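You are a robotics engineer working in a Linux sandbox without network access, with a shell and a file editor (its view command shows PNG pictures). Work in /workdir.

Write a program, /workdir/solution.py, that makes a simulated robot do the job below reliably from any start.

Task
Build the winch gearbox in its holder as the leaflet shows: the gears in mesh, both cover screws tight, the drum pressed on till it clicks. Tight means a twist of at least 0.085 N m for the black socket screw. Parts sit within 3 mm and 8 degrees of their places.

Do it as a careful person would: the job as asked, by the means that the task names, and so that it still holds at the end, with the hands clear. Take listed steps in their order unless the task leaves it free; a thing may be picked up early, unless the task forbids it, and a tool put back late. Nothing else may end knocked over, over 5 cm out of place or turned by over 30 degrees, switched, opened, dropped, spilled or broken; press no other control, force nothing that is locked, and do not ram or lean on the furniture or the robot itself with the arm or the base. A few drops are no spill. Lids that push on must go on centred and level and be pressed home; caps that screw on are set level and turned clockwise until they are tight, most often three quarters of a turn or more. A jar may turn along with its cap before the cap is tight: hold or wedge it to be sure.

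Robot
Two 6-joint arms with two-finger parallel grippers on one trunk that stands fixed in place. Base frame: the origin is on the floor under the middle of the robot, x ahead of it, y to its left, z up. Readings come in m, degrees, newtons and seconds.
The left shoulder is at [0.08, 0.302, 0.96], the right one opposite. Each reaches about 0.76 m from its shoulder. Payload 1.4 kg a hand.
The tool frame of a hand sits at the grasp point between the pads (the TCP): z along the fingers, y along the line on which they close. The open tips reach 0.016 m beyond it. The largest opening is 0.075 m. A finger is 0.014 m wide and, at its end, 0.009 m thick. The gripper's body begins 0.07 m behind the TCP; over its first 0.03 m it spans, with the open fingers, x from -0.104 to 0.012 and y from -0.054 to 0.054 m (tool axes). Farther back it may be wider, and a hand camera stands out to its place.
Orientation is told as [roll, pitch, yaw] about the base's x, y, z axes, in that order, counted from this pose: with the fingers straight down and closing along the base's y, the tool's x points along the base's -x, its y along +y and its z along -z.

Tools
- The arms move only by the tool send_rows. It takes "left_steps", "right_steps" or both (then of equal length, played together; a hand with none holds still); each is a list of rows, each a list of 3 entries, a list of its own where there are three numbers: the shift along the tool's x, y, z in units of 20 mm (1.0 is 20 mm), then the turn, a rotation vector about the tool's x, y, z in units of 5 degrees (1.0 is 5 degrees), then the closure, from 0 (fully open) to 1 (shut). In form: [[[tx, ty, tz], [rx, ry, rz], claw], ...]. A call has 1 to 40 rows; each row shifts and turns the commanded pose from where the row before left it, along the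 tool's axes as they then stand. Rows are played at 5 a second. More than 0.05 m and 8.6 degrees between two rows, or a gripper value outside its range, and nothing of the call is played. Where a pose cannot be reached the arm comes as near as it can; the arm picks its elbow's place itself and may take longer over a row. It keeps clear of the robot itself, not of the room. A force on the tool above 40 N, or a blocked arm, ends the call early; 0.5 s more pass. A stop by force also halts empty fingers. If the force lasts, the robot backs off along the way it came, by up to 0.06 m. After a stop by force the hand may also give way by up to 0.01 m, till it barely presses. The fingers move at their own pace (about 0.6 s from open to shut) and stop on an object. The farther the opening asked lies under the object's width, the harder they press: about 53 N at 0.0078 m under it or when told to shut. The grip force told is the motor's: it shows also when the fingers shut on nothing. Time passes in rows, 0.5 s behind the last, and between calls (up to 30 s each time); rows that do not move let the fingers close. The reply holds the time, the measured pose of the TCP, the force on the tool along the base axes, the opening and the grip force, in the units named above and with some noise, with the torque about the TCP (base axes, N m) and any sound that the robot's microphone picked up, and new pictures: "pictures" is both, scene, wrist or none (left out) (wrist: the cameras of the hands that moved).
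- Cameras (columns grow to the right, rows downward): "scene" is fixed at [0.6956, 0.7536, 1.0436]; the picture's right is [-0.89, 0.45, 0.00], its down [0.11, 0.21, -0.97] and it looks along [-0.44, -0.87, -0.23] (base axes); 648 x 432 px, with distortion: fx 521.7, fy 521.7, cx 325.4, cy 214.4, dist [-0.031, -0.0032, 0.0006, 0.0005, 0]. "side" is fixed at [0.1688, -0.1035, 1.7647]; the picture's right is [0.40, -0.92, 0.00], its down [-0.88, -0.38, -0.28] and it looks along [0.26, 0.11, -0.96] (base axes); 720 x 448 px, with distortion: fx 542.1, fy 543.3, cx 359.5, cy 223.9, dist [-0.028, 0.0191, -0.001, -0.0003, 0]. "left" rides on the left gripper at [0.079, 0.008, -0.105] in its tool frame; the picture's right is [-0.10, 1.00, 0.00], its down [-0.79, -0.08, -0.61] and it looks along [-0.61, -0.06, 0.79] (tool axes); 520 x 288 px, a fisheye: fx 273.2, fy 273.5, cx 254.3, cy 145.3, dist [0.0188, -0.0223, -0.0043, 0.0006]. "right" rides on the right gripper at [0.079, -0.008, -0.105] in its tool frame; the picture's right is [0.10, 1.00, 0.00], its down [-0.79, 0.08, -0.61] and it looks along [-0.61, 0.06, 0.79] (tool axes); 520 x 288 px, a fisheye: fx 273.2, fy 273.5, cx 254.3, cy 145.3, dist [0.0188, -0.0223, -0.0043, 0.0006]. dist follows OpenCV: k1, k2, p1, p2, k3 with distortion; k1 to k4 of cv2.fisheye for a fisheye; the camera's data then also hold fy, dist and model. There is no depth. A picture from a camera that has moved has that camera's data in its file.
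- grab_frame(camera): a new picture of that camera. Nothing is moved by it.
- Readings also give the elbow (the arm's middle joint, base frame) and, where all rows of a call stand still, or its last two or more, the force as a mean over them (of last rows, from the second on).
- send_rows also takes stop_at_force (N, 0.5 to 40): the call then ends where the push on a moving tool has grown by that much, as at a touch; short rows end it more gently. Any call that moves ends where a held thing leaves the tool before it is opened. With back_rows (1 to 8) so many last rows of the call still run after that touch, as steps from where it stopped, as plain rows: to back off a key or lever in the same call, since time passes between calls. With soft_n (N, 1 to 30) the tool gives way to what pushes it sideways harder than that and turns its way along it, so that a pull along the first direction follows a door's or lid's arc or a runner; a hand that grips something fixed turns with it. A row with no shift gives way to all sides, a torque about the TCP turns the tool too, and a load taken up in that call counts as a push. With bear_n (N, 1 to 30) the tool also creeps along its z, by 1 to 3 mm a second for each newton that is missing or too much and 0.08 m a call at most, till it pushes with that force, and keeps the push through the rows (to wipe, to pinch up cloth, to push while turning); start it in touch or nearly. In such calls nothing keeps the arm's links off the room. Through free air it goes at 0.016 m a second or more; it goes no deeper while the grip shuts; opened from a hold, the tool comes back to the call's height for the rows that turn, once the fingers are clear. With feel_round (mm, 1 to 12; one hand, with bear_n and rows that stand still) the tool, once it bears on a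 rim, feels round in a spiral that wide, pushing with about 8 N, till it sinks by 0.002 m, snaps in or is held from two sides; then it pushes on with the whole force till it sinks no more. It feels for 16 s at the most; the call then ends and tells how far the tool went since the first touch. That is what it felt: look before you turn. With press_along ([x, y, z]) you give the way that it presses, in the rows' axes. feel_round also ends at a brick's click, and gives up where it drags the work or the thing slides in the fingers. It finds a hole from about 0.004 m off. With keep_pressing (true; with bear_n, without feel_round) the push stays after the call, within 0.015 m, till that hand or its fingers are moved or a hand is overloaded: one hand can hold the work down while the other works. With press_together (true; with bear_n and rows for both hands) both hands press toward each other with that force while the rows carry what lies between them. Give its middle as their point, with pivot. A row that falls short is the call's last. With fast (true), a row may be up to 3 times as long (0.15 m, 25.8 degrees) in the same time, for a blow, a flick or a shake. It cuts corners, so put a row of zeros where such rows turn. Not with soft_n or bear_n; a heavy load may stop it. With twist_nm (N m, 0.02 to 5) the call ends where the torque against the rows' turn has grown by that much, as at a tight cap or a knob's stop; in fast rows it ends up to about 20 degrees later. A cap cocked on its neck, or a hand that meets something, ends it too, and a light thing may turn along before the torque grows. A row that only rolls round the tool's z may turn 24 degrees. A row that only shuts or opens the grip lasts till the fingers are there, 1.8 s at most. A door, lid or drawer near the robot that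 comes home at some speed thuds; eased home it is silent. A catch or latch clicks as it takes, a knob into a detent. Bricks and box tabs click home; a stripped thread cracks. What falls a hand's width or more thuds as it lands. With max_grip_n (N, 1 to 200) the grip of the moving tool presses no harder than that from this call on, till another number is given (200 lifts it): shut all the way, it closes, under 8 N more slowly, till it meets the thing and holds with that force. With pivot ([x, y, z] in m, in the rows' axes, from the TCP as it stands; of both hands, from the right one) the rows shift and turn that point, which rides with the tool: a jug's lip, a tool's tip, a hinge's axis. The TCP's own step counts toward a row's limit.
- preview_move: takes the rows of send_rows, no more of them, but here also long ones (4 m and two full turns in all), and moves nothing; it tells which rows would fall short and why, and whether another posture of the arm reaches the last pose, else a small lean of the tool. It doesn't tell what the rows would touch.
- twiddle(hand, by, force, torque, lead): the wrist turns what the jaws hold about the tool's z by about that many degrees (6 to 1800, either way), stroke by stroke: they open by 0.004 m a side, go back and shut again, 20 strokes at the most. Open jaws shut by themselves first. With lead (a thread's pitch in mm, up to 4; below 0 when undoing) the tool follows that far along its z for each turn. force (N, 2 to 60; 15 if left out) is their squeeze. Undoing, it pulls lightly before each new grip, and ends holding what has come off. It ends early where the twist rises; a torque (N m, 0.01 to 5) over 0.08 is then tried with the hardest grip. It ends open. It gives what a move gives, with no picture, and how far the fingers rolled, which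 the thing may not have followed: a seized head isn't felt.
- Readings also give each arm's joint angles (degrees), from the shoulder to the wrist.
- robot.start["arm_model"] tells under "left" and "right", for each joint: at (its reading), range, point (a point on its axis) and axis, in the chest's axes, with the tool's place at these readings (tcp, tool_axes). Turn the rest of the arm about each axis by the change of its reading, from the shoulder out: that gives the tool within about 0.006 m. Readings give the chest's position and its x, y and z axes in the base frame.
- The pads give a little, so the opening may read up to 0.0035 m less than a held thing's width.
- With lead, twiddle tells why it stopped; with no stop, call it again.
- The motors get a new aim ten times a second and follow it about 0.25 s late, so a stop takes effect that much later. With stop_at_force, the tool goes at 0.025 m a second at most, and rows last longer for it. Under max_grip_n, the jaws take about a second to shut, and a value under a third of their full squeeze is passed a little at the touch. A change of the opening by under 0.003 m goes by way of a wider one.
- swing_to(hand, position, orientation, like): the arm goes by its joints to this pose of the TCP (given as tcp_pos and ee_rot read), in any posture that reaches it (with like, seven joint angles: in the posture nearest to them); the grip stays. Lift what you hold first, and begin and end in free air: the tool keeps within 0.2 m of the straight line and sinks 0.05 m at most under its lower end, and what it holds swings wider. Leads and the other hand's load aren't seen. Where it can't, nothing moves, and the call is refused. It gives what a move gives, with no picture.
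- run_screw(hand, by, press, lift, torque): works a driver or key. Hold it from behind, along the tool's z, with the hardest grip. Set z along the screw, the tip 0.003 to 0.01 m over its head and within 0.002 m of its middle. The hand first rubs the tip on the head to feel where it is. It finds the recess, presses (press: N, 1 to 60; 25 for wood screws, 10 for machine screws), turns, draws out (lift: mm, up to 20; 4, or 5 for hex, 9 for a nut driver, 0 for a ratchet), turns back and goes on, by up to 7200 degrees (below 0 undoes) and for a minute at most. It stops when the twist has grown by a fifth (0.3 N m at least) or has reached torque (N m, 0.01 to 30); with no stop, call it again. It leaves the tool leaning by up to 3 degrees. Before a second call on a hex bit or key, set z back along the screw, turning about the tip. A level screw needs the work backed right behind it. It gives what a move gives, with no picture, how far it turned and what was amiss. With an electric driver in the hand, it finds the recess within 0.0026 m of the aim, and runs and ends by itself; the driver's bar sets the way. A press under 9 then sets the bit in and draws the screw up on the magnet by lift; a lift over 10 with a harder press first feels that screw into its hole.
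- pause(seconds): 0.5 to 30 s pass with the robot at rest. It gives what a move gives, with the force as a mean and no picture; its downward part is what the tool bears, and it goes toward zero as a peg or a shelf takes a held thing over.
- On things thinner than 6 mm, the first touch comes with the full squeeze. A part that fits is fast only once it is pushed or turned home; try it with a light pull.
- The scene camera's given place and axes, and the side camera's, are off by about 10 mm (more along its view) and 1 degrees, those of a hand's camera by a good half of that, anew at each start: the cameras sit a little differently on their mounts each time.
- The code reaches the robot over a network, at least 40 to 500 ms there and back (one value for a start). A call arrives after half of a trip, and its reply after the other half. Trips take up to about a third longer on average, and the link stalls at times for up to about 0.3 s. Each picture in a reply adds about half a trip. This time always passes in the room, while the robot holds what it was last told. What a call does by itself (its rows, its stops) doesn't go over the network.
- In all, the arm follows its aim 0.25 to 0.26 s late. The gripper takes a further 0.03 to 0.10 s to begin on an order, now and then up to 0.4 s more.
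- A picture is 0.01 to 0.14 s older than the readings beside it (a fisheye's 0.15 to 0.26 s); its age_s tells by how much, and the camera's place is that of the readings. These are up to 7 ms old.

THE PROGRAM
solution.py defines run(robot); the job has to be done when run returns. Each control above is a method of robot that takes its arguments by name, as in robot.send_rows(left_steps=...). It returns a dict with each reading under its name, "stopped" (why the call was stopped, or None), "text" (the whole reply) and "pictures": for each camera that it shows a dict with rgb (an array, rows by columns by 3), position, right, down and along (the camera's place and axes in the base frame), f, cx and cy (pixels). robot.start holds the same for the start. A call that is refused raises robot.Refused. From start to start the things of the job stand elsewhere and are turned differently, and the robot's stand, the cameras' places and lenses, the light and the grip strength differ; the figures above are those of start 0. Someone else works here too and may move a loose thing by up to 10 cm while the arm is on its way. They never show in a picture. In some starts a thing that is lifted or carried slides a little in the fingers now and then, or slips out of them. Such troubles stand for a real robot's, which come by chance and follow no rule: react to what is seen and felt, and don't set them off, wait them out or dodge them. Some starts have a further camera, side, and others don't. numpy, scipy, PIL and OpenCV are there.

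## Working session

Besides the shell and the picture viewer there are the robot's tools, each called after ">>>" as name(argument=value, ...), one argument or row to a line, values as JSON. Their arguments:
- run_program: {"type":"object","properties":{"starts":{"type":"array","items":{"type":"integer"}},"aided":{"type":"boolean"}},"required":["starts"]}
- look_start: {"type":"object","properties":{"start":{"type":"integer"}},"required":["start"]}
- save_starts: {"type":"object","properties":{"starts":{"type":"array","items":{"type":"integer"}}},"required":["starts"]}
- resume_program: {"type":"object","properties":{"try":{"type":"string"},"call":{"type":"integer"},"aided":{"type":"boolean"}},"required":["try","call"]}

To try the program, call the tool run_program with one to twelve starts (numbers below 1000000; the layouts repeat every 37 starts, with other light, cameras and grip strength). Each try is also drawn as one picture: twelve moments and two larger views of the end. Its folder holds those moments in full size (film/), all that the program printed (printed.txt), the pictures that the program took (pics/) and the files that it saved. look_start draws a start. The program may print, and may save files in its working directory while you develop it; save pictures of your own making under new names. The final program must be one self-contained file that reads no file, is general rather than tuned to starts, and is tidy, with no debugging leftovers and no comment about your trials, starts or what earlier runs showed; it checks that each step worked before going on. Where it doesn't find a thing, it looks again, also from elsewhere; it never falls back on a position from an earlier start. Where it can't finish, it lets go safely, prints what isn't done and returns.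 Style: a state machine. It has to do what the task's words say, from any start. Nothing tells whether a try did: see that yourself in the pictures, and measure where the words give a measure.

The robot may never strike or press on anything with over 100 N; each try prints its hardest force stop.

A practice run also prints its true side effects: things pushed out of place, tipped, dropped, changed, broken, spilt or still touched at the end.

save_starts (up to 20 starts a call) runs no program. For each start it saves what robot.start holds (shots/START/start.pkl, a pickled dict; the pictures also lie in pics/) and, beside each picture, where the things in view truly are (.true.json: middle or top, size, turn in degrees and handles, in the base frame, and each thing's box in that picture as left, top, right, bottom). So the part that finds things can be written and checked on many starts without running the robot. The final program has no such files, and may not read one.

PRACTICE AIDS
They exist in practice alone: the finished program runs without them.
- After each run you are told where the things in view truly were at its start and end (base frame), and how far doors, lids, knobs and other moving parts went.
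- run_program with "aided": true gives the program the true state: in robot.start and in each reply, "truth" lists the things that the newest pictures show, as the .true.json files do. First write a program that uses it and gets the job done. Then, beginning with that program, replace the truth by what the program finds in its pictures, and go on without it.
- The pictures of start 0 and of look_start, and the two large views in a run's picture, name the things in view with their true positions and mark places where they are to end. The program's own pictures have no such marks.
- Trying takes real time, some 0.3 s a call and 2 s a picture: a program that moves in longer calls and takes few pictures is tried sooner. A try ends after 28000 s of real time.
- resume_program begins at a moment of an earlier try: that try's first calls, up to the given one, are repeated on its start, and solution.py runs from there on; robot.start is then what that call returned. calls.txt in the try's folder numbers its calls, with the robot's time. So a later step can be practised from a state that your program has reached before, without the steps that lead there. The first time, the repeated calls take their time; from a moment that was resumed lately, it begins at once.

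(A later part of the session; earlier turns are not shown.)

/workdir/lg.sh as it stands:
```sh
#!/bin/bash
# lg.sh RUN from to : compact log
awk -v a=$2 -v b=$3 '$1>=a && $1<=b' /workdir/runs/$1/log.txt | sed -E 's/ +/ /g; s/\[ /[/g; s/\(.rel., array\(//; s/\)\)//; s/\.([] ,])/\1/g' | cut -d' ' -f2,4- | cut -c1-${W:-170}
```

>>> run_program(
  starts=[7,1],
  aided=true,
)

```text
start 7: the program ran to its end; ended at 1330 s after 557 calls; force stops 1, the hardest at 41 N; side effects: none; picture: runs/032_start7/film.png
truly, at the start (base frame, m): bronze bush middle [0.538, 0.031, 0.747], turned -151.0 degrees; short steel shaft middle [0.417, 0.161, 0.769], turned -85.0 degrees; bronze bush middle [0.281, -0.228, 0.747], turned -154.0 degrees; short steel shaft middle [0.42, 0.127, 0.769], turned -85.0 degrees; bronze bush middle [0.284, 0.086, 0.747], turned -116.0 degrees; long steel shaft middle [0.423, 0.093, 0.777], turned -85.0 degrees; black spacer middle [0.368, -0.024, 0.744], turned 87.0 degrees; orange double gear middle [0.188, -0.042, 0.749], turned 111.0 degrees; white pinion middle [0.389, -0.064, 0.749], turned -114.0 degrees; blue output gear middle [0.357, -0.192, 0.744], turned 107.0 degrees; clear gearbox cover middle [0.511, -0.129, 0.753], turned -105.0 degrees; black socket screw middle [0.221, 0.204, 0.748], turned 46.0 degrees; black socket screw middle [0.522, 0.131, 0.748], turned 172.0 degrees; red winch drum middle [0.269, -0.285, 0.751], turned -145.0 degrees; address label middle [0.396, 0.34, 0.815], turned -90.0 degrees; red-handled hex key middle [0.431, -0.008, 0.789], turned -85.0 degrees
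truly, at the end (base frame, m): bronze bush middle [0.28, -0.043, 0.755], turned -135.0 degrees; short steel shaft middle [0.28, -0.043, 0.769], turned -102.0 degrees; bronze bush middle [0.28, -0.073, 0.755], turned -112.0 degrees; short steel shaft middle [0.28, -0.013, 0.769], turned -70.0 degrees; bronze bush middle [0.28, -0.013, 0.755], turned -157.0 degrees; long steel shaft middle [0.28, -0.074, 0.777], turned -57.0 degrees; black spacer middle [0.28, -0.073, 0.766], turned -173.0 degrees; orange double gear middle [0.188, -0.042, 0.749], turned 111.0 degrees; white pinion middle [0.28, -0.013, 0.771], turned 31.0 degrees; blue output gear middle [0.28, -0.073, 0.775], turned 158.0 degrees; clear gearbox cover middle [0.28, -0.051, 0.785], turned -90.0 degrees; black socket screw middle [0.28, -0.108, 0.786], turned -126.0 degrees; black socket screw middle [0.28, 0.008, 0.786], turned 33.0 degrees; red winch drum middle [0.28, -0.074, 0.803], turned -122.0 degrees; teal mailer right inner wall middle [0.288, 0.484, 0.741], turned to -0.0 degrees (shut 90.0, open 0.0); teal mailer right wall top middle [0.288, 0.513, 0.741], turned to -0.0 degrees (shut 90.0, open 0.0)
truly, parts that move: teal mailer right inner wall turns from 90 (shut) to 0 (open) degrees: -0 at the start, -0 to -0 on the way, -0 at the end; teal mailer right wall top turns from 90 (shut) to 0 (open) degrees: -0 at the start, -0 to -0 on the way, -0 at the end
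approach: the orange gear is not where it was
approach: the orange gear is not where it was
choose: no way was found to take the orange gear
thread: the screw does not go in
take_again: the drum does not go down to its seat
not done: the drum

start 1: the program ran to its end; ended at 926 s after 395 calls; force stops 0; side effects: none; picture: runs/032_start1/film.png
truly, at the start (base frame, m): bronze bush middle [0.287, -0.135, 0.747], turned -57.0 degrees; short steel shaft middle [0.54, 0.189, 0.769], turned -90.0 degrees; bronze bush middle [0.381, 0.19, 0.747], turned 170.0 degrees; short steel shaft middle [0.54, 0.155, 0.769], turned -90.0 degrees; bronze bush middle [0.574, -0.118, 0.747], turned 43.0 degrees; long steel shaft middle [0.54, 0.121, 0.777], turned -90.0 degrees; black spacer middle [0.304, 0.257, 0.744], turned 159.0 degrees; orange double gear middle [0.297, 0.024, 0.749], turned 142.0 degrees; white pinion middle [0.354, 0.15, 0.749], turned 91.0 degrees; blue output gear middle [0.31, -0.262, 0.744], turned -60.0 degrees; clear gearbox cover middle [0.474, -0.16, 0.753], turned -124.0 degrees; black socket screw middle [0.579, 0.088, 0.748], turned -12.0 degrees; black socket screw middle [0.266, -0.09, 0.748], turned 55.0 degrees; red winch drum middle [0.468, 0.006, 0.751], turned 171.0 degrees; cover rest middle [0.476, -0.158, 0.745], turned -124.0 degrees; purple gearbox case middle [0.38, 0.0, 0.763], turned -90.0 degrees
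truly, at the end (base frame, m): bronze bush middle [0.379, -0.022, 0.755], turned -33.0 degrees; short steel shaft middle [0.38, 0.038, 0.769], turned 110.0 degrees; bronze bush middle [0.38, 0.038, 0.755], turned 113.0 degrees; short steel shaft middle [0.379, 0.008, 0.77], turned 147.0 degrees; bronze bush middle [0.379, 0.008, 0.755], turned -141.0 degrees; long steel shaft middle [0.379, -0.022, 0.777], turned -178.0 degrees; black spacer middle [0.379, -0.022, 0.766], turned 147.0 degrees; orange double gear middle [0.379, 0.008, 0.771], turned -160.0 degrees; white pinion middle [0.38, 0.038, 0.771], turned 14.0 degrees; blue output gear middle [0.379, -0.022, 0.775], turned 3.0 degrees; clear gearbox cover middle [0.38, 0.001, 0.785], turned -90.0 degrees; black socket screw middle [0.579, 0.088, 0.748], turned -12.0 degrees; black socket screw middle [0.38, 0.058, 0.786], turned 146.0 degrees; red winch drum middle [0.379, -0.022, 0.803], turned -92.0 degrees; teal mailer right inner wall middle [0.388, 0.534, 0.741], turned to -0.0 degrees (shut 90.0, open 0.0); address label middle [0.496, 0.39, 0.815], turned -90.0 degrees
truly, parts that move: teal mailer right inner wall turns from 90 (shut) to 0 (open) degrees: -0 at the start, -0 to -0 on the way, -0 at the end; teal mailer right front ear turns from 90 (shut) to 0 (open) degrees: -0 at the start, -0 to -0 on the way, -0 at the end
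approach: the screw is not where it was
choose: no way was found to take the screw
```

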